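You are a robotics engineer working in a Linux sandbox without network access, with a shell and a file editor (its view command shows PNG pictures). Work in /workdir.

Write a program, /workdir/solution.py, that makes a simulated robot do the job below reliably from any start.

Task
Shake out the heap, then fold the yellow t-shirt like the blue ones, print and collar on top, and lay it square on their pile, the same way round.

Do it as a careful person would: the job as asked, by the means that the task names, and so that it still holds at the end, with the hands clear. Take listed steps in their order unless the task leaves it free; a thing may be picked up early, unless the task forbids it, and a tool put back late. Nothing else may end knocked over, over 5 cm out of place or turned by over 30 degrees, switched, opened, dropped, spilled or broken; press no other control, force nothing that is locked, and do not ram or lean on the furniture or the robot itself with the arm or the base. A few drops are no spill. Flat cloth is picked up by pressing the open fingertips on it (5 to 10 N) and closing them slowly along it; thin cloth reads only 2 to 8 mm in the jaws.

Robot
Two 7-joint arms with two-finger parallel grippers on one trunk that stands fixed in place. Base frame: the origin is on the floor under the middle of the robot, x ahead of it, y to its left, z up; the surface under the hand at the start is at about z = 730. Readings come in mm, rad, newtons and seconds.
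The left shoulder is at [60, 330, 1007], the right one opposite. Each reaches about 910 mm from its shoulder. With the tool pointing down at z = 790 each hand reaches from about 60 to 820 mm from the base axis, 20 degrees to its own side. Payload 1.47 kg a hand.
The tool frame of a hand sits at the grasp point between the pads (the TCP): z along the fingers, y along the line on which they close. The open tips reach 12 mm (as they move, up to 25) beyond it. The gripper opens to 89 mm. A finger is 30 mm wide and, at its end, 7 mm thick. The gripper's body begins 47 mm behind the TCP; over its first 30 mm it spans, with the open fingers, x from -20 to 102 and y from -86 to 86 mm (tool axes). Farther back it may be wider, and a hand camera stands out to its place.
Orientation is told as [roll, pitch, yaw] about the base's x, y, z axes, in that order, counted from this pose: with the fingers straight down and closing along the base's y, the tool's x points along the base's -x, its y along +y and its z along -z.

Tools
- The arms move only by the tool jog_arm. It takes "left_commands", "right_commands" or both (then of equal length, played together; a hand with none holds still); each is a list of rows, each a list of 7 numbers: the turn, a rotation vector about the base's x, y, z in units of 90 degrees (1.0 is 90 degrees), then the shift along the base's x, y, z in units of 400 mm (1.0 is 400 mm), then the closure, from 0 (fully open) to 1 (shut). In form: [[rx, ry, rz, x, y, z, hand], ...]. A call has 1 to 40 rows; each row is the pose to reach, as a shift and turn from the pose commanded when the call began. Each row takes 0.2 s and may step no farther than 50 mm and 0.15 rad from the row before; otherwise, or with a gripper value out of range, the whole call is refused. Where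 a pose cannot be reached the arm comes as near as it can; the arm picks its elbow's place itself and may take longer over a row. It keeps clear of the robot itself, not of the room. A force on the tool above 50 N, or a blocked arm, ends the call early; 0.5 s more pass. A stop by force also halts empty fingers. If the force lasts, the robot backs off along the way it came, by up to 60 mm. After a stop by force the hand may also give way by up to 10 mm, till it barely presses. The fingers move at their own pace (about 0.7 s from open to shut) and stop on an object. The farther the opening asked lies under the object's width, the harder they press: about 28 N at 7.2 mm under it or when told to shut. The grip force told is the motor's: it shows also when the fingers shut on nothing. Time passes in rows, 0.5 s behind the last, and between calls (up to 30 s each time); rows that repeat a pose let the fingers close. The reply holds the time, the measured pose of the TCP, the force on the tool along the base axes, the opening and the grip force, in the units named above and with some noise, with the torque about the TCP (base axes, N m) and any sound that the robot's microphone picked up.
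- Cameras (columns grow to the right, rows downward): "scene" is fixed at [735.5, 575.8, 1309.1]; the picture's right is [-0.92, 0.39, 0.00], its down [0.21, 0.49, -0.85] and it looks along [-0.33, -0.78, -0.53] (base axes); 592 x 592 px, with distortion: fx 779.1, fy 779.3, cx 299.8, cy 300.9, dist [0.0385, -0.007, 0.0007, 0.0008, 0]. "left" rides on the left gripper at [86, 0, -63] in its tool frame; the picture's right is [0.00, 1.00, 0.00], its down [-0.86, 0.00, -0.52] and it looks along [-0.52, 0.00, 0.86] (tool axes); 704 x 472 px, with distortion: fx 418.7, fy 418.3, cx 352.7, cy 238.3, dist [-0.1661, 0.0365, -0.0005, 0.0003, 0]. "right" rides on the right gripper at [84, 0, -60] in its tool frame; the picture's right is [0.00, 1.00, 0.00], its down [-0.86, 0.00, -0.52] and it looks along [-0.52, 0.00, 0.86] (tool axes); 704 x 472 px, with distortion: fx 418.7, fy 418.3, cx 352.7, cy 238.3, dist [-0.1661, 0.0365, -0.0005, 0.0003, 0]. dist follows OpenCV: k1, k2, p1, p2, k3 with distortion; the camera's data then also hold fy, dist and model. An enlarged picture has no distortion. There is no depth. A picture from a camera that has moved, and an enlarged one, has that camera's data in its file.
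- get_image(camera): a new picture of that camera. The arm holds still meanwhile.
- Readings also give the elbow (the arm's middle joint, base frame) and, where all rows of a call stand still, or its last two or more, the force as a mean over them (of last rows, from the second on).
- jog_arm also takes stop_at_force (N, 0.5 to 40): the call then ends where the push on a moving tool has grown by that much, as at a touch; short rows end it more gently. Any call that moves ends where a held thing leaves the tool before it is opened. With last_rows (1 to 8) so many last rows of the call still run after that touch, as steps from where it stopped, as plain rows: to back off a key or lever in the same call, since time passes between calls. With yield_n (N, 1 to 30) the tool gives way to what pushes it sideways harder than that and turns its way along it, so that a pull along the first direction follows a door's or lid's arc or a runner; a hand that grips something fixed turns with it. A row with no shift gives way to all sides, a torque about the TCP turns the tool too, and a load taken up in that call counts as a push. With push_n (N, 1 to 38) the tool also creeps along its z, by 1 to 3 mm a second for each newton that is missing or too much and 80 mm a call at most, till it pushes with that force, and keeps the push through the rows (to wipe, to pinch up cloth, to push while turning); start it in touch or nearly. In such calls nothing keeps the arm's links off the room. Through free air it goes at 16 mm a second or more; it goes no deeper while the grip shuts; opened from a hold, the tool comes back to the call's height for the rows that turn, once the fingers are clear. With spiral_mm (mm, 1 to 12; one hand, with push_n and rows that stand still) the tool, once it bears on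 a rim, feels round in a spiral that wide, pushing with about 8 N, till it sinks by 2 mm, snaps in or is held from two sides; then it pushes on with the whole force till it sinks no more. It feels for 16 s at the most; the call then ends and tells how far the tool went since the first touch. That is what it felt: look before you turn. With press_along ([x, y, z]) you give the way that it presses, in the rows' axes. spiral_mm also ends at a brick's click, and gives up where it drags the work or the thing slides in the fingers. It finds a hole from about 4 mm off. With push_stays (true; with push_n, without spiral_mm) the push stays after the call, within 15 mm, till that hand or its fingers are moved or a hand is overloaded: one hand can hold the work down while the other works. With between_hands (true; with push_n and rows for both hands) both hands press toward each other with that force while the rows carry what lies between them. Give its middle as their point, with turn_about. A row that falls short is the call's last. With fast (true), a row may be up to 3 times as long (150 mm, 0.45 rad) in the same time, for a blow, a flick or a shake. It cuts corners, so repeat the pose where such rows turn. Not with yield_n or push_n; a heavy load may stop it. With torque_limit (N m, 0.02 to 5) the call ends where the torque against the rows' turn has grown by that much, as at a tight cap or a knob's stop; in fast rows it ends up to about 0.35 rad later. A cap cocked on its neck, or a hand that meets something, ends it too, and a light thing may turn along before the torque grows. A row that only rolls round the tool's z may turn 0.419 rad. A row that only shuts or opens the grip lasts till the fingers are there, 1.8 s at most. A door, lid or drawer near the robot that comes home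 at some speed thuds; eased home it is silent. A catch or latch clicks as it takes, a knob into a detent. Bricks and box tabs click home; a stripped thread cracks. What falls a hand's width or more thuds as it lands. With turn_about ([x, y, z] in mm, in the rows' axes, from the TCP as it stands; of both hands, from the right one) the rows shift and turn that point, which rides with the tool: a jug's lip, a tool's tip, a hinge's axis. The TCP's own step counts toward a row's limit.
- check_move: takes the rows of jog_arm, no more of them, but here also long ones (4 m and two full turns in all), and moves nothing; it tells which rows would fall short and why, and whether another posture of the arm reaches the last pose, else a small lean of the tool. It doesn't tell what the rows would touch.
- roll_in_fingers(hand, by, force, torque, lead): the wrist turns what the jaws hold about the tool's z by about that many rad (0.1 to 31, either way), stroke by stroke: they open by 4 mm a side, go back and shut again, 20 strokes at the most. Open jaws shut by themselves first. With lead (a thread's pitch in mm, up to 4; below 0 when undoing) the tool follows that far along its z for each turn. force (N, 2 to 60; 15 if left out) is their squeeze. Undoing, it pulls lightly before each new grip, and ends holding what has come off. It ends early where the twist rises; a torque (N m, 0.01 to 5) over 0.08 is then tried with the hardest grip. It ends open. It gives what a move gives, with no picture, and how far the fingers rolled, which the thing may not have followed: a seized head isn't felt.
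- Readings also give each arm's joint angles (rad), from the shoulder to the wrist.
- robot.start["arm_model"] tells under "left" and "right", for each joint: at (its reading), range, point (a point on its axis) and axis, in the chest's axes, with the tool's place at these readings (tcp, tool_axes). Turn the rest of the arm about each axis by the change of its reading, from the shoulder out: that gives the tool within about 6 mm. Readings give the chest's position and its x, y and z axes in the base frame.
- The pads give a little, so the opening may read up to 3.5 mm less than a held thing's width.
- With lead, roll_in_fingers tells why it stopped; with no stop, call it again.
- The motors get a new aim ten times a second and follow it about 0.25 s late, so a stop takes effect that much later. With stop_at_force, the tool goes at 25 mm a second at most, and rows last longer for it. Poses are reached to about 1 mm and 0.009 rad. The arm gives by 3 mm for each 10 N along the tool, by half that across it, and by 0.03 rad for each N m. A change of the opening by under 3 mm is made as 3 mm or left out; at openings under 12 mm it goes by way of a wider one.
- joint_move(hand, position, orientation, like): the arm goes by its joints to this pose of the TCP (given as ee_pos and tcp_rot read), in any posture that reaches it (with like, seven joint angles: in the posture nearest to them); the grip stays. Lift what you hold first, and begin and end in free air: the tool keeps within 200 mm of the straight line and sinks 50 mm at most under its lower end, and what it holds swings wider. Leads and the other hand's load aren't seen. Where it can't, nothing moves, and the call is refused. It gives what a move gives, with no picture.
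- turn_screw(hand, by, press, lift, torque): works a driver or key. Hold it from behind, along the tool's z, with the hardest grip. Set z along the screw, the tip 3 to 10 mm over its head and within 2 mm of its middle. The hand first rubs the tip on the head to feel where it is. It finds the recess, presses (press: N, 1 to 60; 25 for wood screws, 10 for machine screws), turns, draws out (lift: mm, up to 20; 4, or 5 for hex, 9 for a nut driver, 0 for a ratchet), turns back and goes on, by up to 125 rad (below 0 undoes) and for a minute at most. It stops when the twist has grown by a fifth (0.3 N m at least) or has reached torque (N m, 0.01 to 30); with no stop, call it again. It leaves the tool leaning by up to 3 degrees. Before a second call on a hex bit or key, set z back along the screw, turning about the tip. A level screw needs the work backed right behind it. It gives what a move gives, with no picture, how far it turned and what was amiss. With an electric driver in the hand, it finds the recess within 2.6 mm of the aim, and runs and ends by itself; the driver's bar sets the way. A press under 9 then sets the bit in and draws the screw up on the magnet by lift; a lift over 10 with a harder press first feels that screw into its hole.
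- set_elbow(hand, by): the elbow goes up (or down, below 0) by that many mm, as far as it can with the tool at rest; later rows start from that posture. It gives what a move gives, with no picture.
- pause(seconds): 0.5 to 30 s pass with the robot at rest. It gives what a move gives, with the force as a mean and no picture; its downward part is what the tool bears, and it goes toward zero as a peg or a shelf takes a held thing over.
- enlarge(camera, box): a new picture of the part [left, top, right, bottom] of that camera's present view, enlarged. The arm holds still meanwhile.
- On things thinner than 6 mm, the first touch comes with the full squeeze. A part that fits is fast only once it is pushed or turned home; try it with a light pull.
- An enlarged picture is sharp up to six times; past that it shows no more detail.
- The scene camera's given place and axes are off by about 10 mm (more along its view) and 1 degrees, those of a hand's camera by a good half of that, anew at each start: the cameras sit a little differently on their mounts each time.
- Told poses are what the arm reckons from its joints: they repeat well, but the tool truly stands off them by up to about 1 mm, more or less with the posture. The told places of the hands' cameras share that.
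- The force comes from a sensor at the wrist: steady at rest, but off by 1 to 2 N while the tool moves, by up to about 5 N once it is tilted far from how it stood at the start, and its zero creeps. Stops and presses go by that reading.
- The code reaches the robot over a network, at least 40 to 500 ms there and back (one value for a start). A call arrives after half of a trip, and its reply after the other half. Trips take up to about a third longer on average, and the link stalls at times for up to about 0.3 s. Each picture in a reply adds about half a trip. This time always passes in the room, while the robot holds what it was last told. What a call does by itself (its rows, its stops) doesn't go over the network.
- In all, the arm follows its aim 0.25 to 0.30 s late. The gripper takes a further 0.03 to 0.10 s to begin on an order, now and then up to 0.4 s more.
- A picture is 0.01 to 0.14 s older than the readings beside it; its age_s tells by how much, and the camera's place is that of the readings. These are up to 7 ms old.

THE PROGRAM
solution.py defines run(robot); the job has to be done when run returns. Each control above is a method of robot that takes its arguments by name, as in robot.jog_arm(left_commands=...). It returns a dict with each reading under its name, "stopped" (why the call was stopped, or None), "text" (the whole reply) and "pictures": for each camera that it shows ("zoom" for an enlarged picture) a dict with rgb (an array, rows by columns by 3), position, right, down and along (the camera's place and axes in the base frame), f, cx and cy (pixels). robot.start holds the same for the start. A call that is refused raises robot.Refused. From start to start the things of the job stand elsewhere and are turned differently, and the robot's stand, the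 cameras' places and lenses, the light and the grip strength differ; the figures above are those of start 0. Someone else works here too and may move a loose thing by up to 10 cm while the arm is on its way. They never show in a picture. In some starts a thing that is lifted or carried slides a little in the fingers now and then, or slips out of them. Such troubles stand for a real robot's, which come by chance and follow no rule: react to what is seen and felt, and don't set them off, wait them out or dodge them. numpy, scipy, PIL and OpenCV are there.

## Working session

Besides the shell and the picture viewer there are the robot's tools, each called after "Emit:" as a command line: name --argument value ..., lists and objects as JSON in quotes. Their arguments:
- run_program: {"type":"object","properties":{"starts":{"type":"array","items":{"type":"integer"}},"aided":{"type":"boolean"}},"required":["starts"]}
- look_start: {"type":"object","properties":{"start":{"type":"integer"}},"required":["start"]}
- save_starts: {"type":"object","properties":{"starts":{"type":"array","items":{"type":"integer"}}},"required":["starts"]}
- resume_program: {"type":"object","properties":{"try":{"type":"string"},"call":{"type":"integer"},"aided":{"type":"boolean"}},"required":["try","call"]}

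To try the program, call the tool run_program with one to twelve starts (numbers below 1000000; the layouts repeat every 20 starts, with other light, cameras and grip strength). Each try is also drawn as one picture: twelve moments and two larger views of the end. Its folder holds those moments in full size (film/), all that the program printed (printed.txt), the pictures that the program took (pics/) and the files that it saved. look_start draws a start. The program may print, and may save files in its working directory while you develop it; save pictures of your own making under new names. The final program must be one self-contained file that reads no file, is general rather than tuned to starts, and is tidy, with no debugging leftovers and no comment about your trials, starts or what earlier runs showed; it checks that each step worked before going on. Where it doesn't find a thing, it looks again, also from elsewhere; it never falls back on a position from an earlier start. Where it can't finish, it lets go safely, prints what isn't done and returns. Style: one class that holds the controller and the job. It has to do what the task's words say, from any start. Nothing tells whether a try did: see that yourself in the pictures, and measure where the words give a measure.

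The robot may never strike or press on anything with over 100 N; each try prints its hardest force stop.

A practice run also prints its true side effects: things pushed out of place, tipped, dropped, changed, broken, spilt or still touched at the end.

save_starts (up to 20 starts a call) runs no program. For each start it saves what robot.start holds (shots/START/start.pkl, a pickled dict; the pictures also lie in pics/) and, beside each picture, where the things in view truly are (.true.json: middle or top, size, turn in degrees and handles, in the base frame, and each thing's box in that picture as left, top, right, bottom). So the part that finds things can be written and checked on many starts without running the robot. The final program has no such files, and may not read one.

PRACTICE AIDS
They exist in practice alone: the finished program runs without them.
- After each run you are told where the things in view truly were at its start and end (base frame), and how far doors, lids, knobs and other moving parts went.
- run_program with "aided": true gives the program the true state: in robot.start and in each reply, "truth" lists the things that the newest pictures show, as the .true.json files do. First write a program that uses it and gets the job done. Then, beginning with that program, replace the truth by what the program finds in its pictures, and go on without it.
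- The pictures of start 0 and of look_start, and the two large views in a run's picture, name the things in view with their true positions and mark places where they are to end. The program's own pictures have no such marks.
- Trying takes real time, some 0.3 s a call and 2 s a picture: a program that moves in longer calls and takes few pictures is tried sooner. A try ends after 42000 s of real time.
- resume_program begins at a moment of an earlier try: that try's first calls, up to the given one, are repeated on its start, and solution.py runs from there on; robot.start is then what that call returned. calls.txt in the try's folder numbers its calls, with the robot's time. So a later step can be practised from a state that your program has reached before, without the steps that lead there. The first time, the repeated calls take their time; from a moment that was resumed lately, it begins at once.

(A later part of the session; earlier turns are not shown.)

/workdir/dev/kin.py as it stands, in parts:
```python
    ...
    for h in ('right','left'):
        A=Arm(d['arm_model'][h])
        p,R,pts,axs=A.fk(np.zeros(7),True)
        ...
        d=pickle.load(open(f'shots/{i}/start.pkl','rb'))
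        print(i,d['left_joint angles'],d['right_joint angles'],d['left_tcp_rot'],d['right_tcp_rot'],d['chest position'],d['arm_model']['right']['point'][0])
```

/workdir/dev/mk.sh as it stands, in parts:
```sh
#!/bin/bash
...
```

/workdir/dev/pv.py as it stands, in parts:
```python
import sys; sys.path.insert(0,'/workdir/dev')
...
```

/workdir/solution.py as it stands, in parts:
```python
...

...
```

View /workdir/v/a.png

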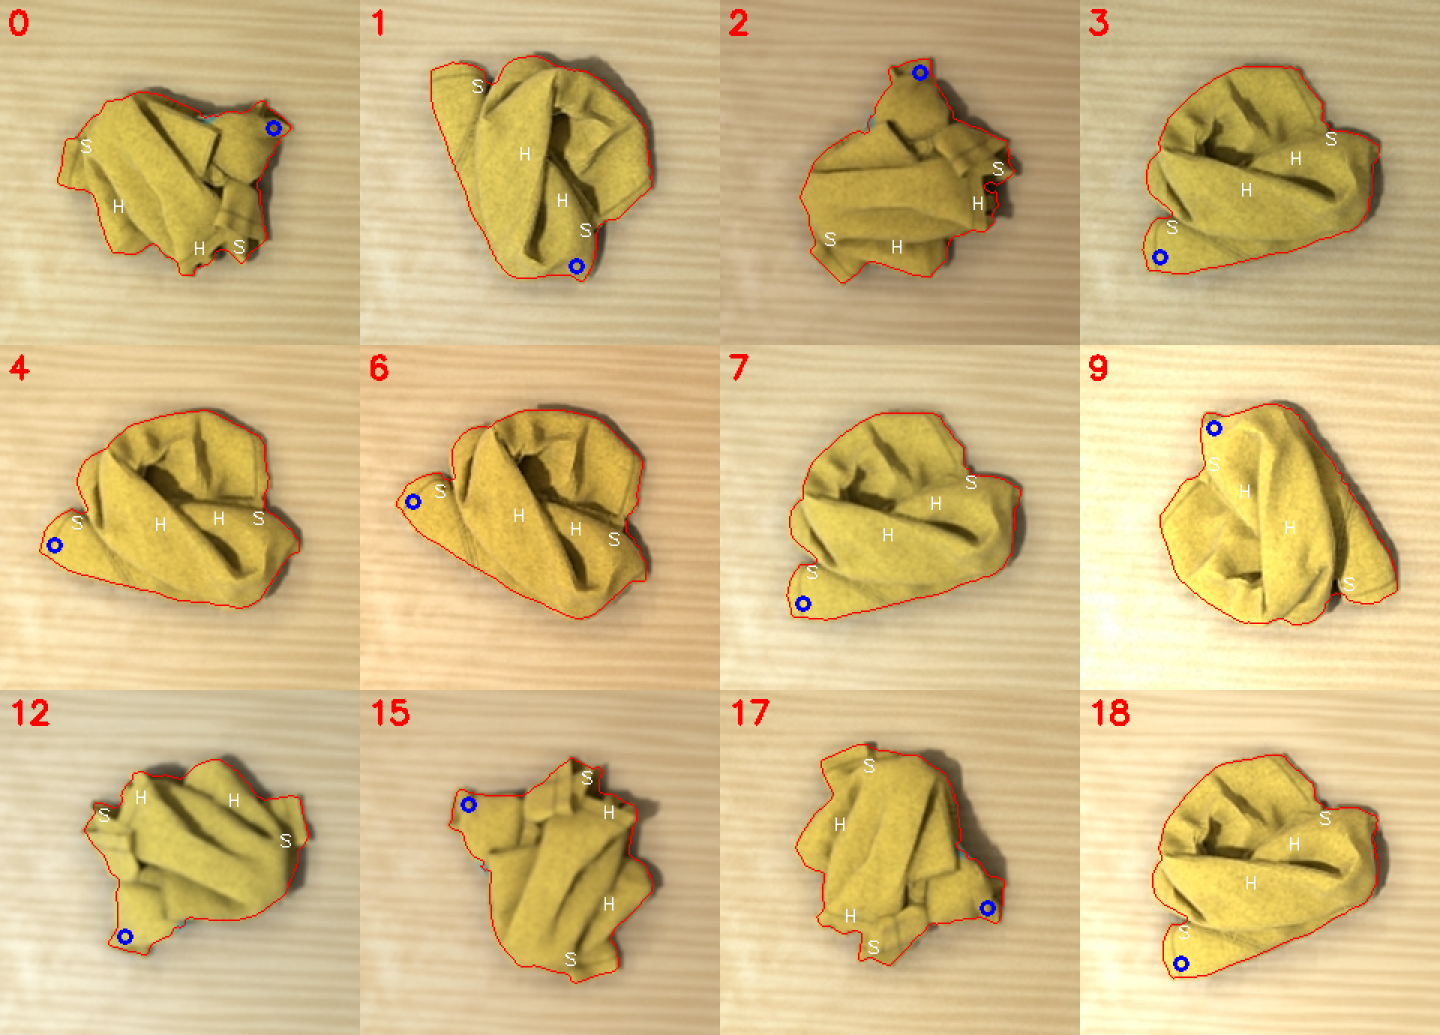

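```bash
cd /workdir; cat > dev/mock.py <<'EOF'
import sys; sys.path.insert(0,'/workdir/dev')
import numpy as np, pickle, glob, os
from scipy.spatial.transform import Rotation as Rot
from kin import Arm, R0
class Refused(Exception): pass
def segdist(a,b,c,d):
    t=np.linspace(0,1,12)[:,None]
    return np.linalg.norm((a+t*(b-a))[:,None]-(c+t*(d-c))[None],axis=2).min()
class Mock:
    Refused=Refused
    def __init__(s,start,pics,truth=None):
        s.start=pickle.load(open(f'/workdir/shots/{start}/start.pkl','rb'))
        s.A={h:Arm(s.start['arm_model'][h]) for h in ('left','right')}
        s.q={h:s.A[h].at.copy() for h in s.A}; s.g={h:0. for h in s.A}
        s.cmd={h:s.A[h].fk(s.q[h]) for h in s.A}
        s.t=0; s.pics=pics; s.n=0; s.truth=truth; s.calls=0; s.last=None
    def reply(s,text='',stopped=None,**kw):
        s.calls+=1; s.t+=0.3
        r={'time_s':s.t,'text':text,'stopped':stopped,'pictures':{},'truth':s.truth}
        for h in s.A:
            p,R=s.A[h].fk(s.q[h])
            r.update({h+'_ee_pos':p.tolist(),h+'_tcp_rot':Rot.from_matrix(R@R0).as_euler('xyz').tolist(),h+'_force':[0,0,0],h+'_gripper_width':max(5,89*(1-s.g[h])),h+'_finger_force':28*(s.g[h]>.99),h+'_joint angles':s.q[h].tolist()})
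        r.update(kw); return r
    def solve(s,h,p,R):
        A=s.A[h]; q=s.q[h].copy()
        for it in range(25):
            a,B,pts,axs=A.fk(q,True)
            e=np.r_[p-a,300*Rot.from_matrix(R@B.T).as_rotvec()]
            if np.linalg.norm(e)<0.3 and it>0: break
            J=np.vstack([np.cross(axs,a-pts).T,300*axs.T])
            Jp=J.T@np.linalg.inv(J@J.T+25*np.eye(6))
            dq=Jp@e
            if it==0: dq+=(np.eye(7)-Jp@J)@(np.array([0,0,-q[2],0,0,0,0])*0.1)
            q=np.clip(q+dq*min(1,0.3/max(abs(dq).max(),1e-9)),A.rng[:,0],A.rng[:,1]); q[3]=max(q[3],0.45)
        s.q[h]=q; return np.linalg.norm(e)
    def links(s,h):
        p,R,pts,_=s.A[h].fk(s.q[h],True)
        return [(pts[0],pts[3],55,'upper'),(pts[3],pts[4],48,'fore'),(pts[4],pts[6],48,'wrist'),(pts[6]-R[:,2]*30,p-R[:,2]*60,45,'hand'),(p-R[:,2]*55+R[:,1]*50,p-R[:,2]*55-R[:,1]*50,22,'knuckles'),(p-R[:,2]*62+R[:,0]*86,p-R[:,2]*120+R[:,0]*30,18,'cam'),(p,p-R[:,2]*50,18,'fingers')]
    def jog_arm(s,left_commands=None,right_commands=None,fast=False,**kw):
        C={h:np.array(c,float) for h,c in (('left',left_commands),('right',right_commands)) if c is not None}
        n=len(next(iter(C.values()))); assert all(len(c)==n for c in C.values()) and 1<=n<=40
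        assert not (fast and ('push_n' in kw or 'yield_n' in kw))
        base=dict(s.cmd); text=''
        for i in range(n):
            for h,c in C.items():
                prev=c[i-1] if i else np.zeros(7)
                d=np.linalg.norm(c[i,3:6]-prev[3:6])*400; a=(Rot.from_rotvec(c[i,:3]*np.pi/2)*Rot.from_rotvec(prev[:3]*np.pi/2).inv()).magnitude()
                if d>50*(3 if fast else 1) or a>.15*(3 if fast else 1) or not 0<=c[i,6]<=1: raise Refused(f'row {i} {h} {d} {a} {c[i,6]}')
                p=base[h][0]+c[i,3:6]*400; R=Rot.from_rotvec(c[i,:3]*np.pi/2).as_matrix()@base[h][1]
                q0=s.q[h]; e=s.solve(h,p,R); s.cmd[h]=(p,R); s.g[h]=c[i,6]
                if e>4: print(f'MOCK call {s.calls} row {i} {h} short by {e:.0f} at {p.round()} q {s.q[h].round(1)}')
                low=min(min(a[2],b[2])-r for a,b,r,nm in s.links(h) if nm!='fingers')
                if low<733: print(f'MOCK call {s.calls} row {i} {h} body low {low:.0f}')
            gap=min((segdist(a,b,c,d)-r-t,n1,n2) for a,b,r,n1 in s.links('left') for c,d,t,n2 in s.links('right'))
            if gap[0]<15: print(f'MOCK call {s.calls} row {i} arms near {gap}')
            s.t+=0.2
            if 'stop_at_force' in kw:
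                if any(s.cmd[h][0][2]<754 and c[-1,5]<0 for h,c in C.items()) or (len(C)==2 and i>=3):
                    s.t+=.5; return s.reply(stopped='force')
        s.t+=.5
        return s.reply(text)
    def joint_move(s,hand,position,orientation,like=None):
        R=Rot.from_euler('xyz',orientation).as_matrix()@R0
        s.q[hand],e=s.A[hand].ik(np.array(position),R,np.array(like if like is not None else s.q[hand]),w=0.3)
        assert e<3,e
        s.cmd[hand]=s.A[hand].fk(s.q[hand]); s.t+=3.5
        return s.reply()
    def pause(s,seconds): s.t+=seconds; return s.reply()
    def get_image(s,camera):
        if camera!='right': return s.reply(pictures={camera:s.start['pictures'][camera]})
        p=pickle.load(open(s.pics[min(s.n,len(s.pics)-1)],'rb')); s.n+=1; s.last=p
        s.truth=p.get('truth')
        return s.reply(pictures={camera:p})
    def enlarge(s,camera,box):
        assert box[2]>box[0] and box[3]>box[1]
        return s.reply(pictures={'zoom':s.last})
def go(start,pics):
    os.makedirs('/tmp/mock',exist_ok=True); os.chdir('/tmp/mock'); open('log.txt','w')
    ns={}; exec(compile(open('/workdir/solution.py').read(),'solution.py','exec'),ns)
    m=Mock(start,pics); ns['run'](m); print('mock ended',round(m.t,1),'s',m.calls,'calls')
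EOF
python3 -c "
import sys; sys.path.insert(0,'dev')
from mock import *
for st in (0,3):
    d=f'/workdir/runs/004_start{st}/'
    go(st,[d+f'p_0{i}_v{i}.pkl' for i in (1,2,3,4,0)])
"; grep -E "^\[" /tmp/mock/log.txt | cut -c1-38 | awk '{printf "%s %s %s | ",$1,$5,$6}'
```

```text
MOCK call 16 row 21 right short by 106 at [ 609.   52. 1409.] q [ 0.7  0.7  0.3  0.4 -0.6  1.6  0.3]
MOCK call 16 row 22 right short by 521 at [ 643.  124. 1405.] q [ 0.7  1.  -0.2  0.4 -0.1  2.   0.2]
MOCK call 18 row 0 right short by 32 at [ 628.   94. 1370.] q [ 0.8  0.7 -0.3  0.4 -0.   1.4  0.3]
MOCK call 25 row 20 right short by 250 at [ 609.   52. 1409.] q [ 0.7  0.4 -0.1  0.6 -0.2  1.4  0.3]
MOCK call 25 row 21 right short by 680 at [ 643.  124. 1405.] q [ 0.7  1.1 -0.3  0.4 -0.   2.4  0.3]
MOCK call 27 row 0 right short by 162 at [ 628.   94. 1370.] q [ 0.7  0.8 -0.3  0.4  0.   1.5  0.3]
MOCK call 38 row 4 left short by 191 at [ 800.  -56. 1193.] q [ 0.6  0.8 -0.1  0.7 -0.6  0.8  2.2]
MOCK call 47 row 0 left short by 310 at [ 548.  -73. 1296.] q [ 0.8  0.9 -0.4  0.4 -0.   2.2  1.7]
MOCK call 47 row 1 left short by 804 at [ 548.  -73. 1296.] q [ 0.5  1.6 -0.3  0.4  0.1  3.1  1.8]
MOCK call 47 row 2 left short by 78 at [ 428.  -73. 1226.] q [0.7 1.5 2.8 1.5 3.1 2.7 1.8]
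MOCK call 47 row 4 left short by 37 at [ 548.  -73. 1296.] q [0.8 0.8 2.8 0.4 3.1 2.1 1.7]
MOCK call 47 row 5 left short by 150 at [ 548.  -73. 1296.] q [0.9 0.7 2.8 0.4 3.1 2.  1.7]
MOCK call 49 row 3 left short by 29 at [ 725.  -73. 1248.] q [0.6 1.2 2.7 0.4 3.  1.6 1.6]
MOCK call 49 row 4 left short by 60 at [ 800.  -73. 1253.] q [0.6 1.1 2.7 0.4 3.1 1.3 1.6]
MOCK call 49 row 5 left short by 271 at [ 781.  -73. 1199.] q [0.5 1.3 2.7 0.8 3.1 1.5 1.6]
MOCK call 49 row 11 left short by 64 at [552. -73. 961.] q [0.6 2.1 2.8 1.7 3.1 2.4 1.8]
MOCK call 49 row 12 left short by 145 at [511. -73. 923.] q [0.6 2.1 2.9 1.9 3.1 2.5 1.8]
MOCK call 49 row 13 left short by 232 at [469. -73. 886.] q [0.6 2.1 2.9 2.1 3.1 2.6 1.9]
MOCK call 49 row 14 left short by 327 at [428. -73. 848.] q [0.7 2.1 2.9 2.3 3.1 2.7 1.9]
MOCK call 49 row 15 left short by 439 at [386. -73. 810.] q [0.8 2.1 3.  2.6 3.1 2.8 2. ]
MOCK call 49 row 16 left short by 595 at [345. -73. 772.] q [0.9 2.1 3.1 3.1 3.1 2.9 2. ]
MOCK call 49 row 17 left short by 619 at [345. -73. 772.] q [0.8 2.1 2.9 3.2 3.1 2.8 2.1]
MOCK call 49 row 18 left short by 495 at [345. -73. 772.] q [0.6 2.1 2.6 2.8 3.1 2.8 2.3]
MOCK call 49 row 19 left short by 600 at [345. -73. 772.] q [0.9 2.1 3.  3.1 3.1 2.9 2.1]
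MOCK call 50 row 0 left short by 179 at [345. -73. 904.] q [1.  2.1 3.1 2.1 3.1 2.9 2. ]
MOCK call 50 row 1 left short by 139 at [359.  40. 947.] q [0.8 2.1 3.1 2.3 3.1 3.1 1.8]
MOCK call 50 row 2 left short by 132 at [373. 154. 989.] q [0.5 2.1 3.1 2.4 3.  3.1 1.5]
MOCK call 50 row 3 left short by 154 at [ 386.  267. 1032.] q [0.2 1.9 3.1 2.3 2.9 3.1 1.2]
MOCK call 50 row 4 left short by 147 at [ 400.  380. 1074.] q [-0.2  1.8  3.   2.1  2.8  3.1  0.8]
MOCK call 50 row 5 left short by 155 at [ 400.  380. 1074.] q [-0.3  1.8  2.9  2.1  2.4  3.1  0.3]
MOCK call 50 row 6 left short by 48 at [ 400.  380. 1074.] q [-0.   1.8  3.1  1.8  0.9  3.1 -1.1]
MOCK call 53 row 0 left short by 37 at [ 413.  313. 1047.] q [ 0.2  1.9  3.1  1.9  1.2  3.1 -0.8]
MOCK call 53 row 1 left short by 37 at [ 426.  247. 1020.] q [ 0.4  2.   3.1  2.   1.7  3.1 -0.5]
MOCK call 53 row 2 left short by 57 at [440. 180. 993.] q [ 0.5  2.1  3.1  2.1  2.3  3.1 -0. ]
MOCK call 53 row 3 left short by 92 at [453. 113. 965.] q [0.6 2.1 3.1 2.1 2.7 3.1 0.2]
MOCK call 53 row 4 left short by 110 at [466.  47. 938.] q [0.6 2.1 3.1 2.  3.1 2.9 0.3]
MOCK call 53 row 5 left short by 116 at [479. -20. 911.] q [0.7 2.1 3.1 1.9 3.1 2.8 0.1]
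MOCK call 53 row 6 left short by 90 at [492. -87. 884.] q [ 0.8  2.1  3.1  1.6  3.1  2.6 -0.1]
MOCK call 53 row 6 arms near (np.float64(-6.828223829964379), 'knuckles', 'hand')
MOCK call 53 row 7 left short by 296 at [492. -87. 799.] q [ 0.8  2.1  3.1  1.9  3.1  2.6 -0.1]
MOCK call 53 row 8 left short by 296 at [492. -87. 799.] q [ 0.8  2.1  3.1  1.9  3.1  2.6 -0.1]
MOCK call 54 row 0 left short by 362 at [492. -87. 781.] q [ 0.8  2.1  3.1  2.1  3.1  2.6 -0.1]
MOCK call 54 row 1 left short by 447 at [492. -87. 762.] q [ 0.8  2.1  3.1  2.3  3.1  2.6 -0.1]
MOCK call 54 row 2 left short by 508 at [492. -87. 754.] q [ 0.8  2.1  3.1  2.5  3.1  2.6 -0.1]
MOCK call 54 row 3 left short by 534 at [492. -87. 754.] q [ 0.8  2.1  3.1  2.5  3.1  2.7 -0.1]
MOCK call 55 row 0 left short by 555 at [492. -87. 754.] q [ 0.8  2.1  3.1  2.6  3.1  2.7 -0.1]
MOCK call 55 row 1 left short by 579 at [492. -87. 754.] q [ 0.8  2.1  3.1  2.7  3.1  2.7 -0.1]
MOCK call 55 row 2 left short by 618 at [492. -87. 754.] q [ 0.8  2.1  3.1  2.8  3.1  2.7 -0.1]
MOCK call 55 row 3 left short by 746 at [492. -87. 754.] q [ 0.7  2.1  3.1  3.2  3.1  2.6 -0.1]
MOCK call 55 row 4 left short by 521 at [492. -87. 754.] q [0.  2.1 2.1 2.6 3.1 2.4 0.3]
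MOCK call 55 row 5 left short by 352 at [492. -87. 784.] q [ 0.8  2.1  3.1  2.1  3.1  2.6 -0.1]
MOCK call 55 row 6 left short by 223 at [492. -87. 824.] q [ 0.8  2.1  3.1  1.8  3.1  2.6 -0.1]
MOCK call 55 row 7 left short by 129 at [492. -87. 864.] q [ 0.8  2.1  3.1  1.7  3.1  2.6 -0.1]
MOCK call 55 row 7 arms near (np.float64(-7.578634921784278), 'knuckles', 'wrist')
MOCK call 56 row 0 left short by 15 at [491. -97. 948.] q [0.8 2.  3.1 1.6 3.1 2.6 0.1]
MOCK call 56 row 0 arms near (np.float64(-30.329480526765757), 'knuckles', 'knuckles')
MOCK call 56 row 1 arms near (np.float64(-29.42445120860325), 'knuckles', 'knuckles')
MOCK call 56 row 2 arms near (np.float64(-32.00821171366933), 'knuckles', 'knuckles')
MOCK call 56 row 3 arms near (np.float64(-32.80013594556324), 'knuckles', 'knuckles')
MOCK call 56 row 4 left short by 158 at [ 488. -139. 1281.] q [1.  0.7 2.7 0.4 3.1 2.  0.9]
MOCK call 57 row 0 left short by 95 at [ 488. -129. 1281.] q [1.  0.8 2.7 0.4 3.1 2.1 0.9]
MOCK call 57 row 1 left short by 106 at [ 488. -119. 1281.] q [1.  0.8 2.7 0.4 3.1 2.1 0.9]
MOCK call 57 row 2 left short by 26 at [ 488. -109. 1281.] q [1.  0.8 2.8 0.4 3.1 2.1 0.9]
MOCK call 58 row 0 left short by 331 at [ 548. -103. 1316.] q [0.9 0.7 2.8 0.4 3.1 2.  0.8]
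MOCK call 58 row 1 left short by 331 at [ 548. -103. 1316.] q [0.9 0.7 2.7 0.4 3.1 2.  0.8]
MOCK call 58 row 4 left short by 99 at [ 548. -103. 1316.] q [0.8 0.7 2.8 0.4 3.1 2.1 0.8]
MOCK call 58 row 5 left short by 86 at [ 548. -103. 1316.] q [0.8 0.7 2.8 0.4 3.1 2.1 0.8]
MOCK call 60 row 2 left short by 173 at [ 650. -103. 1262.] q [0.6 1.2 2.8 0.7 3.1 1.9 0.8]
MOCK call 60 row 3 left short by 322 at [ 725. -103. 1268.] q [0.6 1.2 2.7 0.8 3.1 1.7 0.8]
MOCK call 60 row 4 left short by 364 at [ 800. -103. 1273.] q [0.7 1.  2.6 0.4 3.1 1.2 0.8]
MOCK call 60 row 5 left short by 344 at [ 781. -103. 1219.] q [0.6 1.3 2.7 0.8 3.1 1.5 0.8]
MOCK call 60 row 6 left short by 272 at [ 762. -103. 1165.] q [0.6 1.3 2.7 0.8 3.1 1.6 0.8]
MOCK call 60 row 11 left short by 8 at [ 552. -103.  971.] q [0.6 2.1 2.9 1.6 3.1 2.3 0.9]
MOCK call 60 row 12 left short by 93 at [ 511. -103.  931.] q [0.7 2.1 2.9 1.8 3.1 2.4 1. ]
MOCK call 60 row 13 left short by 184 at [ 469. -103.  892.] q [0.7 2.1 2.9 1.9 3.1 2.6 1. ]
MOCK call 60 row 14 left short by 286 at [ 428. -103.  852.] q [0.8 2.1 3.  2.2 3.1 2.7 1.1]
MOCK call 60 row 15 left short by 406 at [ 386. -103.  812.] q [0.9 2.1 3.  2.5 3.1 2.8 1.1]
MOCK call 60 row 16 left short by 564 at [ 345. -103.  772.] q [1.  2.1 3.1 2.9 3.1 2.8 1.1]
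MOCK call 60 row 17 left short by 650 at [ 345. -103.  772.] q [1.  2.1 3.  3.2 3.1 2.8 1.2]
MOCK call 60 row 18 left short by 591 at [ 345. -103.  772.] q [0.4 2.1 2.3 3.1 3.1 2.7 1.5]
MOCK call 60 row 19 left short by 545 at [ 345. -103.  772.] q [1.  2.1 3.1 2.9 3.1 2.8 1.2]
MOCK call 61 row 0 left short by 160 at [ 345. -103.  904.] q [1.  2.1 3.1 2.  3.1 2.8 1.1]
MOCK call 61 row 1 left short by 124 at [359.  18. 946.] q [0.8 2.1 3.1 2.3 3.1 3.1 1.2]
MOCK call 61 row 2 left short by 123 at [372. 138. 989.] q [0.5 2.1 3.1 2.3 2.9 3.1 1. ]
MOCK call 61 row 3 left short by 157 at [ 386.  259. 1031.] q [0.1 1.9 3.  2.3 2.6 3.1 0.7]
MOCK call 61 row 4 left short by 201 at [ 400.  380. 1074.] q [-0.4  1.6  2.7  1.8  1.6  3.1 -0.7]
MOCK call 61 row 5 left short by 41 at [ 400.  380. 1074.] q [-0.   1.8  3.1  1.8  1.   3.1 -0.9]
MOCK call 61 row 6 left short by 38 at [ 400.  380. 1074.] q [ 0.   1.8  3.1  1.8  1.   3.1 -0.9]
mock ended 118.9 s 64 calls
MOCK call 16 row 22 right short by 125 at [ 609.   52. 1409.] q [ 0.7  0.7  0.2  0.4 -0.5  1.6  0.2]
MOCK call 16 row 23 right short by 598 at [ 643.  124. 1405.] q [ 0.7  1.  -0.2  0.4 -0.1  2.1  0.2]
MOCK call 18 row 0 right short by 115 at [ 628.   94. 1370.] q [ 0.7  0.8 -0.3  0.4  0.   1.5  0.3]
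MOCK call 25 row 20 right short by 124 at [ 609.   52. 1409.] q [ 0.7  0.7 -0.1  0.4 -0.2  1.6  0.2]
MOCK call 25 row 21 right short by 718 at [ 643.  124. 1405.] q [ 0.6  1.2 -0.3  0.4  0.   2.4  0.3]
MOCK call 27 row 0 right short by 943 at [ 628.   94. 1370.] q [0.1 1.3 0.3 1.6 1.7 2.8 2.4]
MOCK call 27 row 0 right body low 677
MOCK call 27 row 1 right short by 619 at [ 613.   64. 1335.] q [-2.8 -1.1  2.8  0.4  3.1 -1.7  3. ]
MOCK call 27 row 2 right short by 499 at [ 597.   24. 1296.] q [-2.6 -1.   3.1  0.4  3.1 -1.7  3.1]
MOCK call 27 row 3 right short by 371 at [ 582.  -16. 1256.] q [-2.7 -1.1  3.1  0.4  3.1 -1.7  3.1]
MOCK call 27 row 4 right short by 261 at [ 566.  -55. 1216.] q [-2.7 -0.9  3.1  0.4  3.1 -1.7  3.1]
MOCK call 27 row 5 right short by 209 at [ 551.  -95. 1176.] q [-2.5 -0.5  2.8  0.7  3.1 -1.4  3.1]
MOCK call 27 row 6 right short by 232 at [ 536. -134. 1136.] q [-2.4 -0.3  2.6  1.1  3.1 -1.3  3.1]
MOCK call 27 row 7 right short by 248 at [ 521. -174. 1096.] q [-2.3 -0.3  2.5  1.3  3.1 -1.2  3.1]
MOCK call 27 row 8 right short by 259 at [ 505. -213. 1056.] q [-2.3 -0.2  2.3  1.5  3.1 -1.2  3.1]
MOCK call 27 row 9 right short by 267 at [ 490. -253. 1015.] q [-2.3 -0.2  2.3  1.6  3.1 -1.1  3.1]
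MOCK call 27 row 10 right short by 271 at [ 475. -293.  975.] q [-2.4 -0.2  2.3  1.7  3.1 -1.1  3.1]
MOCK call 27 row 11 right short by 274 at [ 460. -332.  935.] q [-2.6 -0.3  2.4  1.8  3.1 -1.   3.1]
MOCK call 27 row 12 right short by 275 at [ 445. -372.  894.] q [-2.8 -0.3  2.5  1.9  3.1 -1.   3.1]
MOCK call 27 row 13 right short by 277 at [ 430. -411.  854.] q [-3.  -0.4  2.6  1.9  3.1 -0.9  3.1]
MOCK call 27 row 14 right short by 294 at [ 415. -451.  813.] q [-3.1 -0.5  2.6  1.9  3.1 -0.9  3.1]
MOCK call 27 row 15 right short by 325 at [ 400. -490.  772.] q [-3.1 -0.7  2.6  1.8  3.1 -0.9  3.1]
MOCK call 27 row 16 right short by 325 at [ 400. -490.  772.] q [-3.1 -0.7  2.6  1.8  3.1 -0.9  3.1]
MOCK call 27 row 17 right short by 325 at [ 400. -490.  772.] q [-3.1 -0.7  2.6  1.8  3.1 -0.9  3.1]
MOCK call 27 row 18 right short by 325 at [ 400. -490.  772.] q [-3.1 -0.7  2.6  1.8  3.1 -0.9  3.1]
MOCK call 28 row 0 right short by 276 at [ 400. -490.  904.] q [-3.  -0.5  2.3  1.7  3.1 -1.2  3.1]
MOCK call 28 row 1 right short by 231 at [ 409. -417. 1017.] q [-2.3 -0.3  1.8  1.7  3.1 -1.3  3.1]
MOCK call 28 row 2 right short by 198 at [ 419. -345. 1130.] q [-1.7 -0.2  1.4  1.5  3.1 -1.5  3.1]
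MOCK call 28 row 3 right short by 155 at [ 429. -272. 1242.] q [-2.  -0.2  1.9  1.1  3.1 -1.7  3.1]
MOCK call 28 row 4 right short by 255 at [ 439. -200. 1354.] q [-2.7 -0.4  3.   0.4  3.1 -1.7  3.1]
MOCK call 28 row 5 right short by 181 at [ 439. -200. 1354.] q [-2.8 -0.7  3.   0.4  3.1 -1.7  3.1]
MOCK call 28 row 6 right short by 253 at [ 439. -200. 1354.] q [-2.7 -0.4  3.   0.4  3.1 -1.7  3.1]
MOCK call 31 row 0 right short by 183 at [ 453. -209. 1287.] q [-2.7 -0.5  2.9  0.4  3.1 -1.7  3.1]
MOCK call 31 row 1 right short by 188 at [ 468. -218. 1220.] q [-2.5 -0.4  2.5  0.8  3.1 -1.7  3.1]
MOCK call 31 row 2 right short by 230 at [ 483. -227. 1153.] q [-2.4 -0.4  2.3  1.   3.1 -1.7  3.1]
MOCK call 31 row 3 right short by 274 at [ 498. -236. 1086.] q [-2.5 -0.5  2.4  1.   3.1 -1.6  3.1]
MOCK call 31 row 4 right short by 315 at [ 513. -245. 1019.] q [-2.6 -0.6  2.4  1.   3.1 -1.7  3.1]
MOCK call 31 row 5 right short by 353 at [ 528. -254.  952.] q [-2.8 -0.8  2.6  0.9  3.1 -1.7  3.1]
MOCK call 31 row 6 right short by 388 at [ 543. -263.  884.] q [-2.9 -1.   2.7  0.7  3.1 -1.7  3.1]
MOCK call 31 row 7 right short by 405 at [ 543. -263.  799.] q [-2.9 -1.1  2.8  0.8  3.1 -1.5  3.1]
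MOCK call 31 row 8 right short by 406 at [ 543. -263.  799.] q [-2.9 -1.1  2.8  0.8  3.1 -1.5  3.1]
MOCK call 32 row 0 right short by 409 at [ 543. -263.  780.] q [-2.9 -1.2  2.8  0.8  3.1 -1.5  3.1]
MOCK call 32 row 1 right short by 412 at [ 543. -263.  762.] q [-2.9 -1.2  2.8  0.8  3.1 -1.4  3.1]
MOCK call 32 row 2 right short by 413 at [ 543. -263.  754.] q [-2.9 -1.2  2.8  0.8  3.1 -1.4  3.1]
MOCK call 32 row 3 right short by 413 at [ 543. -263.  754.] q [-2.9 -1.2  2.8  0.8  3.1 -1.4  3.1]
MOCK call 33 row 0 right short by 413 at [ 543. -263.  754.] q [-2.9 -1.2  2.8  0.8  3.1 -1.4  3.1]
MOCK call 33 row 1 right short by 413 at [ 543. -263.  754.] q [-2.9 -1.2  2.8  0.8  3.1 -1.4  3.1]
MOCK call 33 row 2 right short by 413 at [ 543. -263.  754.] q [-2.9 -1.2  2.8  0.8  3.1 -1.4  3.1]
MOCK call 33 row 3 right short by 413 at [ 543. -263.  754.] q [-2.9 -1.2  2.8  0.8  3.1 -1.4  3.1]
MOCK call 33 row 4 right short by 413 at [ 543. -263.  754.] q [-2.9 -1.2  2.8  0.8  3.1 -1.4  3.1]
MOCK call 33 row 5 right short by 408 at [ 543. -263.  784.] q [-2.9 -1.1  2.8  0.8  3.1 -1.5  3.1]
MOCK call 33 row 6 right short by 401 at [ 543. -263.  824.] q [-2.9 -1.1  2.7  0.8  3.1 -1.6  3.1]
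MOCK call 33 row 7 right short by 392 at [ 543. -263.  864.] q [-2.9 -1.1  2.7  0.7  3.1 -1.7  3.1]
MOCK call 34 row 0 right short by 412 at [ 532. -272.  932.] q [-2.9 -0.9  2.6  0.8  3.1 -1.7  3.1]
MOCK call 34 row 1 right short by 430 at [ 521. -281.  999.] q [-2.8 -0.8  2.4  0.8  3.1 -1.7  3.1]
MOCK call 34 row 2 right short by 448 at [ 510. -291. 1067.] q [-2.8 -0.7  2.4  0.7  3.1 -1.7  3.1]
MOCK call 34 row 3 right short by 466 at [ 499. -300. 1134.] q [-2.9 -0.6  2.5  0.6  3.1 -1.7  3.1]
MOCK call 34 row 4 right short by 495 at [ 488. -309. 1201.] q [-3.1 -0.7  2.7  0.4  3.1 -1.7  3.1]
MOCK call 35 row 0 right short by 492 at [ 488. -319. 1201.] q [-3.1 -0.7  2.7  0.4  3.1 -1.7  3.1]
MOCK call 35 row 1 right short by 489 at [ 488. -329. 1201.] q [-3.1 -0.6  2.7  0.4  3.1 -1.7  3.1]
MOCK call 35 row 2 right short by 487 at [ 488. -339. 1201.] q [-3.1 -0.6  2.7  0.4  3.1 -1.7  3.1]
MOCK call 35 row 3 right short by 484 at [ 488. -349. 1201.] q [-3.1 -0.6  2.7  0.4  3.1 -1.7  3.1]
MOCK call 36 row 0 right short by 605 at [ 487. -340. 1209.] q [-3.1 -0.6  2.8  0.4  3.1 -1.7  3.1]
MOCK call 36 row 1 right short by 722 at [ 486. -331. 1218.] q [-3.1 -0.7  2.8  0.4  3.1 -1.7  3.1]
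MOCK call 36 row 2 right short by 832 at [ 485. -321. 1226.] q [-3.1 -0.5  2.8  0.4  3.1 -1.7  3.1]
MOCK call 38 row 12 right short by 27 at [ 281. -312.  770.] q [-1.   0.5  1.7  3.2  1.3 -0.9  2.5]
MOCK call 38 row 13 right short by 22 at [ 281. -312.  770.] q [-1.   0.6  1.6  3.2  1.3 -0.9  2.4]
MOCK call 38 row 14 right short by 18 at [ 281. -312.  770.] q [-0.9  0.6  1.6  3.2  1.3 -1.   2.4]
MOCK call 38 row 15 right short by 15 at [ 281. -312.  770.] q [-0.9  0.7  1.6  3.2  1.3 -1.1  2.4]
< truncated lines 159-168 >
...ow 0 arms near (np.float64(-36.94106060052797), 'fore', 'fore')
MOCK call 44 row 1 arms near (np.float64(-37.038330695152325), 'fore', 'fore')
MOCK call 44 row 2 arms near (np.float64(-37.131915848337734), 'fore', 'fore')
MOCK call 44 row 3 arms near (np.float64(-37.22195464927497), 'fore', 'fore')
MOCK call 44 row 4 arms near (np.float64(-37.308582477328024), 'fore', 'fore')
MOCK call 44 row 5 arms near (np.float64(-43.38463733691111), 'fore', 'fore')
MOCK call 44 row 6 arms near (np.float64(-51.818313501543244), 'fore', 'fore')
MOCK call 44 row 7 arms near (np.float64(-60.3367647391222), 'fore', 'fore')
MOCK call 45 row 0 arms near (np.float64(-44.04035427441468), 'fore', 'fore')
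MOCK call 45 row 1 arms near (np.float64(-10.916819971846394), 'fore', 'fore')
MOCK call 45 row 2 arms near (np.float64(9.07395831146178), 'fore', 'wrist')
MOCK call 47 row 1 left short by 139 at [ 518.  -91. 1278.] q [ 1.   0.6 -0.3  0.4 -0.2  1.8  1.8]
MOCK call 47 row 2 left short by 590 at [ 533. -102. 1287.] q [ 0.7  1.2 -0.4  0.4  0.   2.7  1.8]
MOCK call 47 row 2 right short by 25 at [ 517. -269. 1287.] q [-0.3  0.5  1.4  0.7  2.1 -1.7 -1. ]
MOCK call 47 row 3 left short by 460 at [ 548. -112. 1296.] q [-0.2  1.8  2.   2.4  3.   2.1  2.5]
MOCK call 47 row 3 right short by 108 at [ 548. -278. 1296.] q [-0.4  0.7  1.9  0.8  1.7 -1.7 -1.3]
MOCK call 47 row 4 left short by 304 at [ 548. -112. 1296.] q [0.9 0.8 2.8 0.4 3.1 2.1 1.8]
MOCK call 47 row 4 right short by 98 at [ 548. -278. 1296.] q [-0.1  0.7  1.8  0.4  1.6 -1.7 -1.5]
MOCK call 47 row 5 right short by 48 at [ 428. -278. 1226.] q [-1.   0.7  2.3  1.5  2.1 -1.7 -0.9]
MOCK call 47 row 7 left short by 337 at [ 548. -112. 1296.] q [0.8 0.9 2.8 0.5 3.1 2.2 1.8]
MOCK call 47 row 7 right short by 108 at [ 548. -278. 1296.] q [-0.4  0.7  1.9  0.8  1.7 -1.7 -1.3]
MOCK call 47 row 8 left short by 241 at [ 548. -112. 1296.] q [1.  0.7 2.7 0.4 3.1 1.9 1.8]
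MOCK call 47 row 8 right short by 98 at [ 548. -278. 1296.] q [-0.1  0.7  1.8  0.4  1.6 -1.7 -1.5]
MOCK call 47 row 9 right short by 48 at [ 428. -278. 1226.] q [-1.   0.7  2.3  1.5  2.1 -1.7 -0.9]
MOCK call 49 row 0 right short by 13 at [ 390. -278. 1262.] q [-1.4  0.4  2.2  1.3  2.5 -1.7 -1.3]
MOCK call 49 row 1 right short by 5 at [ 390. -278. 1262.] q [-1.4  0.3  2.2  1.3  2.6 -1.7 -1.3]
MOCK call 49 row 3 left short by 174 at [ 650. -112. 1270.] q [0.8 0.9 2.7 0.4 3.1 1.6 1.8]
MOCK call 49 row 3 right short by 33 at [ 650. -278. 1270.] q [-0.1  0.8  1.7  0.4  1.6 -1.6 -1.5]
MOCK call 49 row 4 left short by 259 at [ 780. -112. 1274.] q [0.8 0.9 2.6 0.4 3.  1.2 1.7]
MOCK call 49 row 4 right short by 92 at [ 780. -278. 1274.] q [-0.3  0.9  1.6  0.8  1.6 -1.3 -1.4]
MOCK call 49 row 5 left short by 23 at [ 742. -112. 1166.] q [0.7 1.2 2.7 0.4 3.1 1.4 1.8]
MOCK call 49 row 5 right short by 27 at [ 742. -278. 1166.] q [-0.1  1.   1.5  0.4  1.6 -1.3 -1.5]
MOCK call 49 row 6 right short by 54 at [ 705. -278. 1058.] q [-0.2  1.5  2.5  1.1  0.6 -1.7 -1.5]
MOCK call 49 row 8 left short by 157 at [ 554. -112.  853.] q [0.7 2.1 3.  1.6 3.1 2.3 1.9]
MOCK call 49 row 9 left short by 259 at [ 502. -112.  833.] q [0.7 2.1 3.  1.9 3.1 2.5 1.9]
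MOCK call 49 row 10 left short by 357 at [ 449. -112.  813.] q [0.8 2.1 3.  2.2 3.1 2.6 2. ]
MOCK call 49 row 11 left short by 454 at [ 397. -112.  792.] q [0.9 2.1 3.1 2.5 3.1 2.7 2. ]
MOCK call 49 row 12 left short by 561 at [ 345. -112.  772.] q [1.  2.1 3.1 2.9 3.1 2.8 2.1]
MOCK call 49 row 13 left short by 659 at [ 345. -112.  772.] q [1.  2.1 3.1 3.2 3.1 2.8 2.1]
MOCK call 49 row 14 left short by 640 at [ 345. -112.  772.] q [0.6 2.1 2.5 3.2 3.1 2.7 2.4]
MOCK call 49 row 15 left short by 529 at [ 345. -112.  772.] q [0.9 2.1 3.  2.8 3.1 2.8 2.2]
MOCK call 50 row 0 left short by 152 at [ 345. -112.  904.] q [1.  2.1 3.1 2.  3.1 2.8 2.1]
MOCK call 50 row 1 left short by 123 at [359.  11. 947.] q [0.8 2.1 3.1 2.2 3.1 3.1 1.9]
MOCK call 50 row 2 left short by 122 at [373. 134. 989.] q [0.6 2.1 3.1 2.3 3.  3.1 1.6]
MOCK call 50 row 3 left short by 151 at [ 386.  257. 1032.] q [0.2 2.  3.1 2.3 3.  3.1 1.2]
MOCK call 50 row 3 right short by 13 at [ 415. -220. 1242.] q [-0.8  0.3  1.8  1.2  2.5 -1.7 -2.1]
MOCK call 50 row 4 left short by 146 at [ 400.  380. 1074.] q [-0.2  1.8  3.1  2.1  2.9  3.1  0.9]
MOCK call 50 row 4 right short by 190 at [ 438. -200. 1354.] q [-0.   0.5  1.8  0.7  1.7 -1.7 -2.5]
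MOCK call 50 row 5 left short by 149 at [ 400.  380. 1074.] q [-0.2  1.8  3.   2.1  2.7  3.1  0.6]
MOCK call 50 row 5 right short by 168 at [ 438. -200. 1354.] q [ 0.3  0.5  1.6  0.4  1.6 -1.7 -2.6]
MOCK call 50 row 6 left short by 181 at [ 400.  380. 1074.] q [-0.4  1.7  2.8  1.9  1.9  3.1 -0.3]
MOCK call 50 row 6 right short by 190 at [ 438. -200. 1354.] q [-0.   0.5  1.8  0.7  1.7 -1.7 -2.5]
MOCK call 53 row 0 left short by 45 at [ 404.  338. 1059.] q [ 0.1  1.9  3.1  1.8  0.9  3.1 -1.2]
MOCK call 53 row 0 right short by 166 at [ 448. -202. 1318.] q [ 0.1  0.5  1.7  0.4  1.6 -1.7 -2.5]
MOCK call 53 row 1 left short by 37 at [ 408.  296. 1045.] q [ 0.3  1.9  3.1  1.9  1.2  3.1 -1.1]
MOCK call 53 row 1 right short by 168 at [ 457. -203. 1282.] q [ 0.3  0.6  1.6  0.4  1.6 -1.7 -2.5]
MOCK call 53 row 2 left short by 37 at [ 412.  254. 1030.] q [ 0.4  2.   3.1  2.   1.4  3.1 -1.1]
MOCK call 53 row 2 right short by 23 at [ 467. -205. 1246.] q [-0.1  0.4  0.9  0.8  2.6 -1.7 -2.4]
MOCK call 53 row 3 left short by 36 at [ 416.  212. 1016.] q [ 0.5  2.   3.1  2.   1.7  3.1 -1. ]
MOCK call 53 row 4 left short by 46 at [ 420.  170. 1001.] q [ 0.6  2.1  3.1  2.1  2.1  3.1 -0.9]
MOCK call 53 row 5 left short by 65 at [424. 128. 986.] q [ 0.6  2.1  3.1  2.1  2.4  3.1 -0.8]
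MOCK call 53 row 6 left short by 82 at [428.  86. 972.] q [ 0.7  2.1  3.1  2.1  2.7  3.1 -0.7]
MOCK call 53 row 7 left short by 91 at [433.  45. 957.] q [ 0.7  2.1  3.1  2.1  3.1  3.  -0.7]
MOCK call 53 row 8 left short by 100 at [437.   3. 942.] q [ 0.7  2.1  3.1  2.   3.1  2.9 -1. ]
MOCK call 53 row 9 left short by 101 at [441. -39. 928.] q [ 0.8  2.1  3.1  1.9  3.1  2.8 -1.2]
MOCK call 53 row 10 left short by 91 at [445. -81. 913.] q [ 0.8  2.1  3.1  1.8  3.1  2.7 -1.5]
MOCK call 53 row 11 left short by 70 at [ 449. -123.  899.] q [ 0.9  2.1  3.1  1.6  3.1  2.6 -1.7]
MOCK call 53 row 12 left short by 42 at [ 453. -165.  884.] q [ 0.9  2.1  3.1  1.4  3.1  2.5 -2. ]
MOCK call 53 row 13 left short by 203 at [ 453. -165.  799.] q [ 0.9  2.1  3.1  1.6  3.1  2.4 -2. ]
MOCK call 53 row 13 arms near (np.float64(2.5283202179362547), 'knuckles', 'fore')
MOCK call 53 row 14 left short by 203 at [ 453. -165.  799.] q [ 0.9  2.1  3.1  1.6  3.1  2.4 -2. ]
MOCK call 53 row 14 arms near (np.float64(2.5845432975174703), 'knuckles', 'fore')
MOCK call 54 row 0 left short by 257 at [ 453. -165.  781.] q [ 0.9  2.1  3.1  1.7  3.1  2.4 -2. ]
MOCK call 54 row 0 arms near (np.float64(-15.753623161341807), 'knuckles', 'fore')
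MOCK call 54 row 1 left short by 323 at [ 453. -165.  762.] q [ 0.9  2.1  3.1  1.8  3.1  2.5 -2. ]
MOCK call 54 row 1 arms near (np.float64(7.615997989610506), 'knuckles', 'fore')
MOCK call 54 row 2 left short by 361 at [ 453. -165.  754.] q [ 0.9  2.1  3.1  1.9  3.1  2.5 -2. ]
MOCK call 54 row 3 left short by 362 at [ 453. -165.  754.] q [ 0.9  2.1  3.1  1.9  3.1  2.5 -2. ]
MOCK call 55 row 0 left short by 362 at [ 453. -165.  754.] q [ 0.9  2.1  3.1  1.9  3.1  2.5 -2. ]
MOCK call 55 row 1 left short by 362 at [ 453. -165.  754.] q [ 0.9  2.1  3.1  1.9  3.1  2.5 -2. ]
MOCK call 55 row 2 left short by 362 at [ 453. -165.  754.] q [ 0.9  2.1  3.1  1.9  3.1  2.5 -2. ]
MOCK call 55 row 3 left short by 362 at [ 453. -165.  754.] q [ 0.9  2.1  3.1  1.9  3.1  2.5 -2. ]
MOCK call 55 row 4 left short by 362 at [ 453. -165.  754.] q [ 0.9  2.1  3.1  1.9  3.1  2.5 -2. ]
MOCK call 55 row 5 left short by 246 at [ 453. -165.  784.] q [ 0.9  2.1  3.1  1.7  3.1  2.4 -2. ]
MOCK call 55 row 5 arms near (np.float64(-16.278746552581822), 'knuckles', 'fore')
MOCK call 55 row 6 left short by 143 at [ 453. -165.  824.] q [ 0.9  2.1  3.1  1.5  3.1  2.4 -2. ]
MOCK call 55 row 6 arms near (np.float64(-1.5642621324339814), 'wrist', 'fore')
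MOCK call 55 row 7 left short by 66 at [ 453. -165.  864.] q [ 0.9  2.1  3.1  1.4  3.1  2.5 -2. ]
MOCK call 55 row 7 arms near (np.float64(3.2567167290780645), 'hand', 'fore')
MOCK call 56 row 0 left short by 31 at [ 455. -163.  896.] q [ 0.9  2.1  3.1  1.4  3.1  2.5 -1.8]
MOCK call 56 row 1 left short by 20 at [ 458. -160.  929.] q [ 0.9  2.   3.1  1.4  3.1  2.5 -1.6]
MOCK call 56 row 1 arms near (np.float64(3.2217675234619207), 'knuckles', 'hand')
MOCK call 56 row 2 left short by 11 at [ 461. -158.  961.] q [ 0.9  1.9  3.1  1.4  3.1  2.5 -1.3]
MOCK call 56 row 2 arms near (np.float64(-4.94977498829698), 'knuckles', 'hand')
MOCK call 56 row 3 arms near (np.float64(-1.40952307248277), 'knuckles', 'hand')
MOCK call 56 row 4 arms near (np.float64(-0.12573935321241692), 'cam', 'knuckles')
MOCK call 56 row 5 arms near (np.float64(-14.321131681017512), 'cam', 'knuckles')
MOCK call 56 row 6 arms near (np.float64(-38.514253186954825), 'cam', 'hand')
MOCK call 56 row 7 arms near (np.float64(-36.35887483005692), 'cam', 'hand')
MOCK call 56 row 8 arms near (np.float64(-9.991142831472509), 'cam', 'hand')
MOCK call 56 row 9 arms near (np.float64(14.668340876020153), 'knuckles', 'hand')
MOCK call 56 row 10 arms near (np.float64(5.305561842420786), 'knuckles', 'hand')
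MOCK call 56 row 11 left short by 155 at [ 485. -136. 1249.] q [0.9 1.  2.8 0.5 3.1 2.3 0.7]
MOCK call 56 row 12 left short by 180 at [ 488. -133. 1281.] q [1.  0.8 2.7 0.4 3.1 2.1 0.9]
MOCK call 56 row 12 right short by 31 at [ 488. -257. 1281.] q [ 0.2  0.4 -0.   0.5  3.  -1.7 -1. ]
MOCK call 57 row 0 left short by 147 at [ 488. -123. 1281.] q [1.  0.8 2.7 0.4 3.1 2.1 0.9]
MOCK call 57 row 0 right short by 18 at [ 488. -267. 1281.] q [ 0.2  0.4 -0.   0.6  3.1 -1.7 -1.1]
MOCK call 57 row 1 left short by 82 at [ 488. -113. 1281.] q [1.  0.8 2.8 0.4 3.1 2.1 0.9]
MOCK call 57 row 1 right short by 12 at [ 488. -277. 1281.] q [ 0.2  0.3  0.   0.6  3.1 -1.7 -1.1]
MOCK call 57 row 2 left short by 37 at [ 488. -103. 1281.] q [0.9 0.9 2.8 0.4 3.1 2.2 0.9]
MOCK call 57 row 2 right short by 7 at [ 488. -287. 1281.] q [ 0.1  0.3  0.   0.6  3.1 -1.7 -1.1]
MOCK call 57 row 3 right short by 4 at [ 488. -297. 1281.] q [ 0.1  0.3  0.1  0.6  3.1 -1.7 -1.1]
MOCK call 58 row 0 left short by 241 at [ 548.  -97. 1316.] q [1.  0.6 2.7 0.4 3.1 2.  0.8]
MOCK call 58 row 0 right short by 157 at [ 545. -293. 1315.] q [-0.2  0.7  1.8  0.7  1.6 -1.7 -0.8]
MOCK call 58 row 1 left short by 79 at [ 548.  -97. 1316.] q [0.8 0.7 2.8 0.4 3.1 2.1 0.8]
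MOCK call 58 row 1 right short by 111 at [ 545. -293. 1315.] q [-0.2  0.6  1.9  0.4  1.6 -1.7 -0.8]
MOCK call 58 row 2 right short by 81 at [ 425. -293. 1245.] q [-1.   0.7  2.3  1.4  2.1 -1.7 -0.3]
MOCK call 58 row 4 left short by 248 at [ 548.  -97. 1316.] q [1.  0.6 2.7 0.4 3.1 2.  0.8]
MOCK call 58 row 4 right short by 111 at [ 545. -293. 1315.] q [-0.2  0.6  1.9  0.4  1.6 -1.7 -0.8]
MOCK call 58 row 5 left short by 81 at [ 548.  -97. 1316.] q [0.8 0.7 2.8 0.4 3.1 2.1 0.8]
MOCK call 58 row 5 right short by 120 at [ 545. -293. 1315.] q [-0.4  0.7  2.   0.8  1.7 -1.7 -0.7]
MOCK call 60 row 0 right short by 26 at [ 387. -293. 1281.] q [-1.4  0.2  2.   1.1  2.7 -1.7 -0.8]
MOCK call 60 row 1 right short by 17 at [ 387. -293. 1281.] q [-1.5  0.2  2.1  1.1  2.8 -1.7 -0.8]
MOCK call 60 row 2 right short by 44 at [ 517. -293. 1286.] q [-0.2  0.5  1.2  0.5  2.2 -1.7 -0.9]
MOCK call 60 row 3 left short by 232 at [ 650.  -97. 1290.] q [0.8 1.  2.7 0.4 3.1 1.8 0.8]
MOCK call 60 row 3 right short by 42 at [ 647. -293. 1290.] q [-0.4  0.7  1.8  0.8  1.6 -1.6 -0.7]
MOCK call 60 row 4 left short by 323 at [ 780.  -97. 1294.] q [0.8 0.8 2.6 0.4 3.  1.3 0.8]
MOCK call 60 row 4 right short by 105 at [ 778. -293. 1293.] q [-0.1  0.9  1.6  0.4  1.6 -1.3 -0.9]
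MOCK call 60 row 5 left short by 24 at [ 742.  -97. 1186.] q [0.7 1.1 2.7 0.4 3.1 1.5 0.8]
MOCK call 60 row 5 right short by 34 at [ 740. -293. 1186.] q [-0.3  0.9  1.6  0.8  1.6 -1.3 -0.7]
MOCK call 60 row 8 left short by 187 at [554. -97. 853.] q [0.6 2.1 3.  1.7 3.1 2.3 0.9]
MOCK call 60 row 9 left short by 286 at [501. -97. 833.] q [0.7 2.1 3.  2.  3.1 2.5 1. ]
MOCK call 60 row 10 left short by 381 at [449. -97. 813.] q [0.7 2.1 3.  2.3 3.1 2.7 1. ]
MOCK call 60 row 11 left short by 475 at [397. -97. 792.] q [0.9 2.1 3.  2.6 3.1 2.8 1.1]
MOCK call 60 row 12 left short by 583 at [345. -97. 772.] q [1.  2.1 3.1 3.  3.1 2.8 1.1]
MOCK call 60 row 13 left short by 644 at [345. -97. 772.] q [0.9 2.1 3.  3.2 3.1 2.8 1.2]
MOCK call 60 row 14 left short by 502 at [345. -97. 772.] q [0.4 2.1 2.3 2.8 3.1 2.7 1.5]
MOCK call 60 row 15 left short by 569 at [345. -97. 772.] q [1.  2.1 3.1 3.  3.1 2.8 1.2]
MOCK call 61 row 0 left short by 164 at [345. -97. 904.] q [1.  2.1 3.1 2.1 3.1 2.9 1.1]
MOCK call 61 row 1 left short by 143 at [354. -18. 932.] q [0.9 2.1 3.1 2.2 3.1 3.  1.2]
MOCK call 61 row 2 left short by 126 at [363.  62. 961.] q [0.7 2.1 3.1 2.3 3.  3.1 1.1]
MOCK call 61 row 3 left short by 123 at [372. 141. 989.] q [0.5 2.1 3.1 2.3 2.8 3.1 1. ]
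MOCK call 61 row 4 left short by 145 at [ 382.  221. 1017.] q [0.2 2.  2.9 2.3 2.5 3.1 0.5]
MOCK call 61 row 4 right short by 5 at [ 405. -231. 1204.] q [-1.   0.5  2.   1.5  2.4 -1.7 -1.6]
MOCK call 61 row 5 left short by 46 at [ 391.  300. 1046.] q [ 0.2  1.9  3.1  1.9  0.7  3.1 -1.2]
MOCK call 61 row 5 right short by 44 at [ 420. -216. 1279.] q [-0.4  0.3  1.3  0.9  2.6 -1.7 -2.2]
MOCK call 61 row 6 left short by 39 at [ 400.  380. 1074.] q [ 0.   1.8  3.1  1.8  1.   3.1 -0.9]
MOCK call 61 row 6 right short by 175 at [ 436. -200. 1353.] q [ 0.4  0.5  1.5  0.4  1.6 -1.7 -2.6]
MOCK call 61 row 7 left short by 38 at [ 400.  380. 1074.] q [ 0.   1.8  3.1  1.8  1.   3.1 -0.9]
MOCK call 61 row 7 right short by 205 at [ 436. -200. 1353.] q [ 0.1  0.4  1.7  0.6  1.7 -1.7 -2.5]
MOCK call 61 row 8 left short by 38 at [ 400.  380. 1074.] q [ 0.   1.8  3.1  1.8  1.   3.1 -0.9]
MOCK call 61 row 8 right short by 175 at [ 436. -200. 1353.] q [ 0.4  0.5  1.5  0.4  1.6 -1.7 -2.6]
mock ended 122.1 s 64 calls
[3.8 left L | [7.6 right R | [9.6 n=6 right | [11.9 n=6 right | [14.4 n=7 right | [16.9 n=7 right | [19.4 look n=7 | [22.6 above n=9 | [24.2 down n=4 | [26.6 close n=8 | [32.2 shake n=24 | [37.1 lay n=19 | [39.3 look n=7 | [42.1 above n=7 | [43.7 down n=4 | [46.1 close n=8 | [51.3 shake n=22 | [56.2 lay n=19 | [58.4 look n=7 | [61.6 above n=9 | [63.2 down n=4 | [65.6 close n=8 | [67.4 lift n=5 | [69.0 stretch n=6 | [72.0 shake n=11 | [76.3 fling n=16 | [78.7 look n=8 | [81.9 above n=9 | [83.5 down n=4 | [85.9 close n=8 | [87.7 lift n=5 | [89.3 stretch n=6 | [92.3 shake n=11 | [96.6 fling n=16 | [98.8 look n=7 | [103.2 above n=15 | [104.8 down n=4 | [107.2 close n=8 | [110.6 lift n=13 | [112.2 stretch n=10 | [114.6 shake n=8 | [118.9 fling n=16 | [121.5 look n=9 | 
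```

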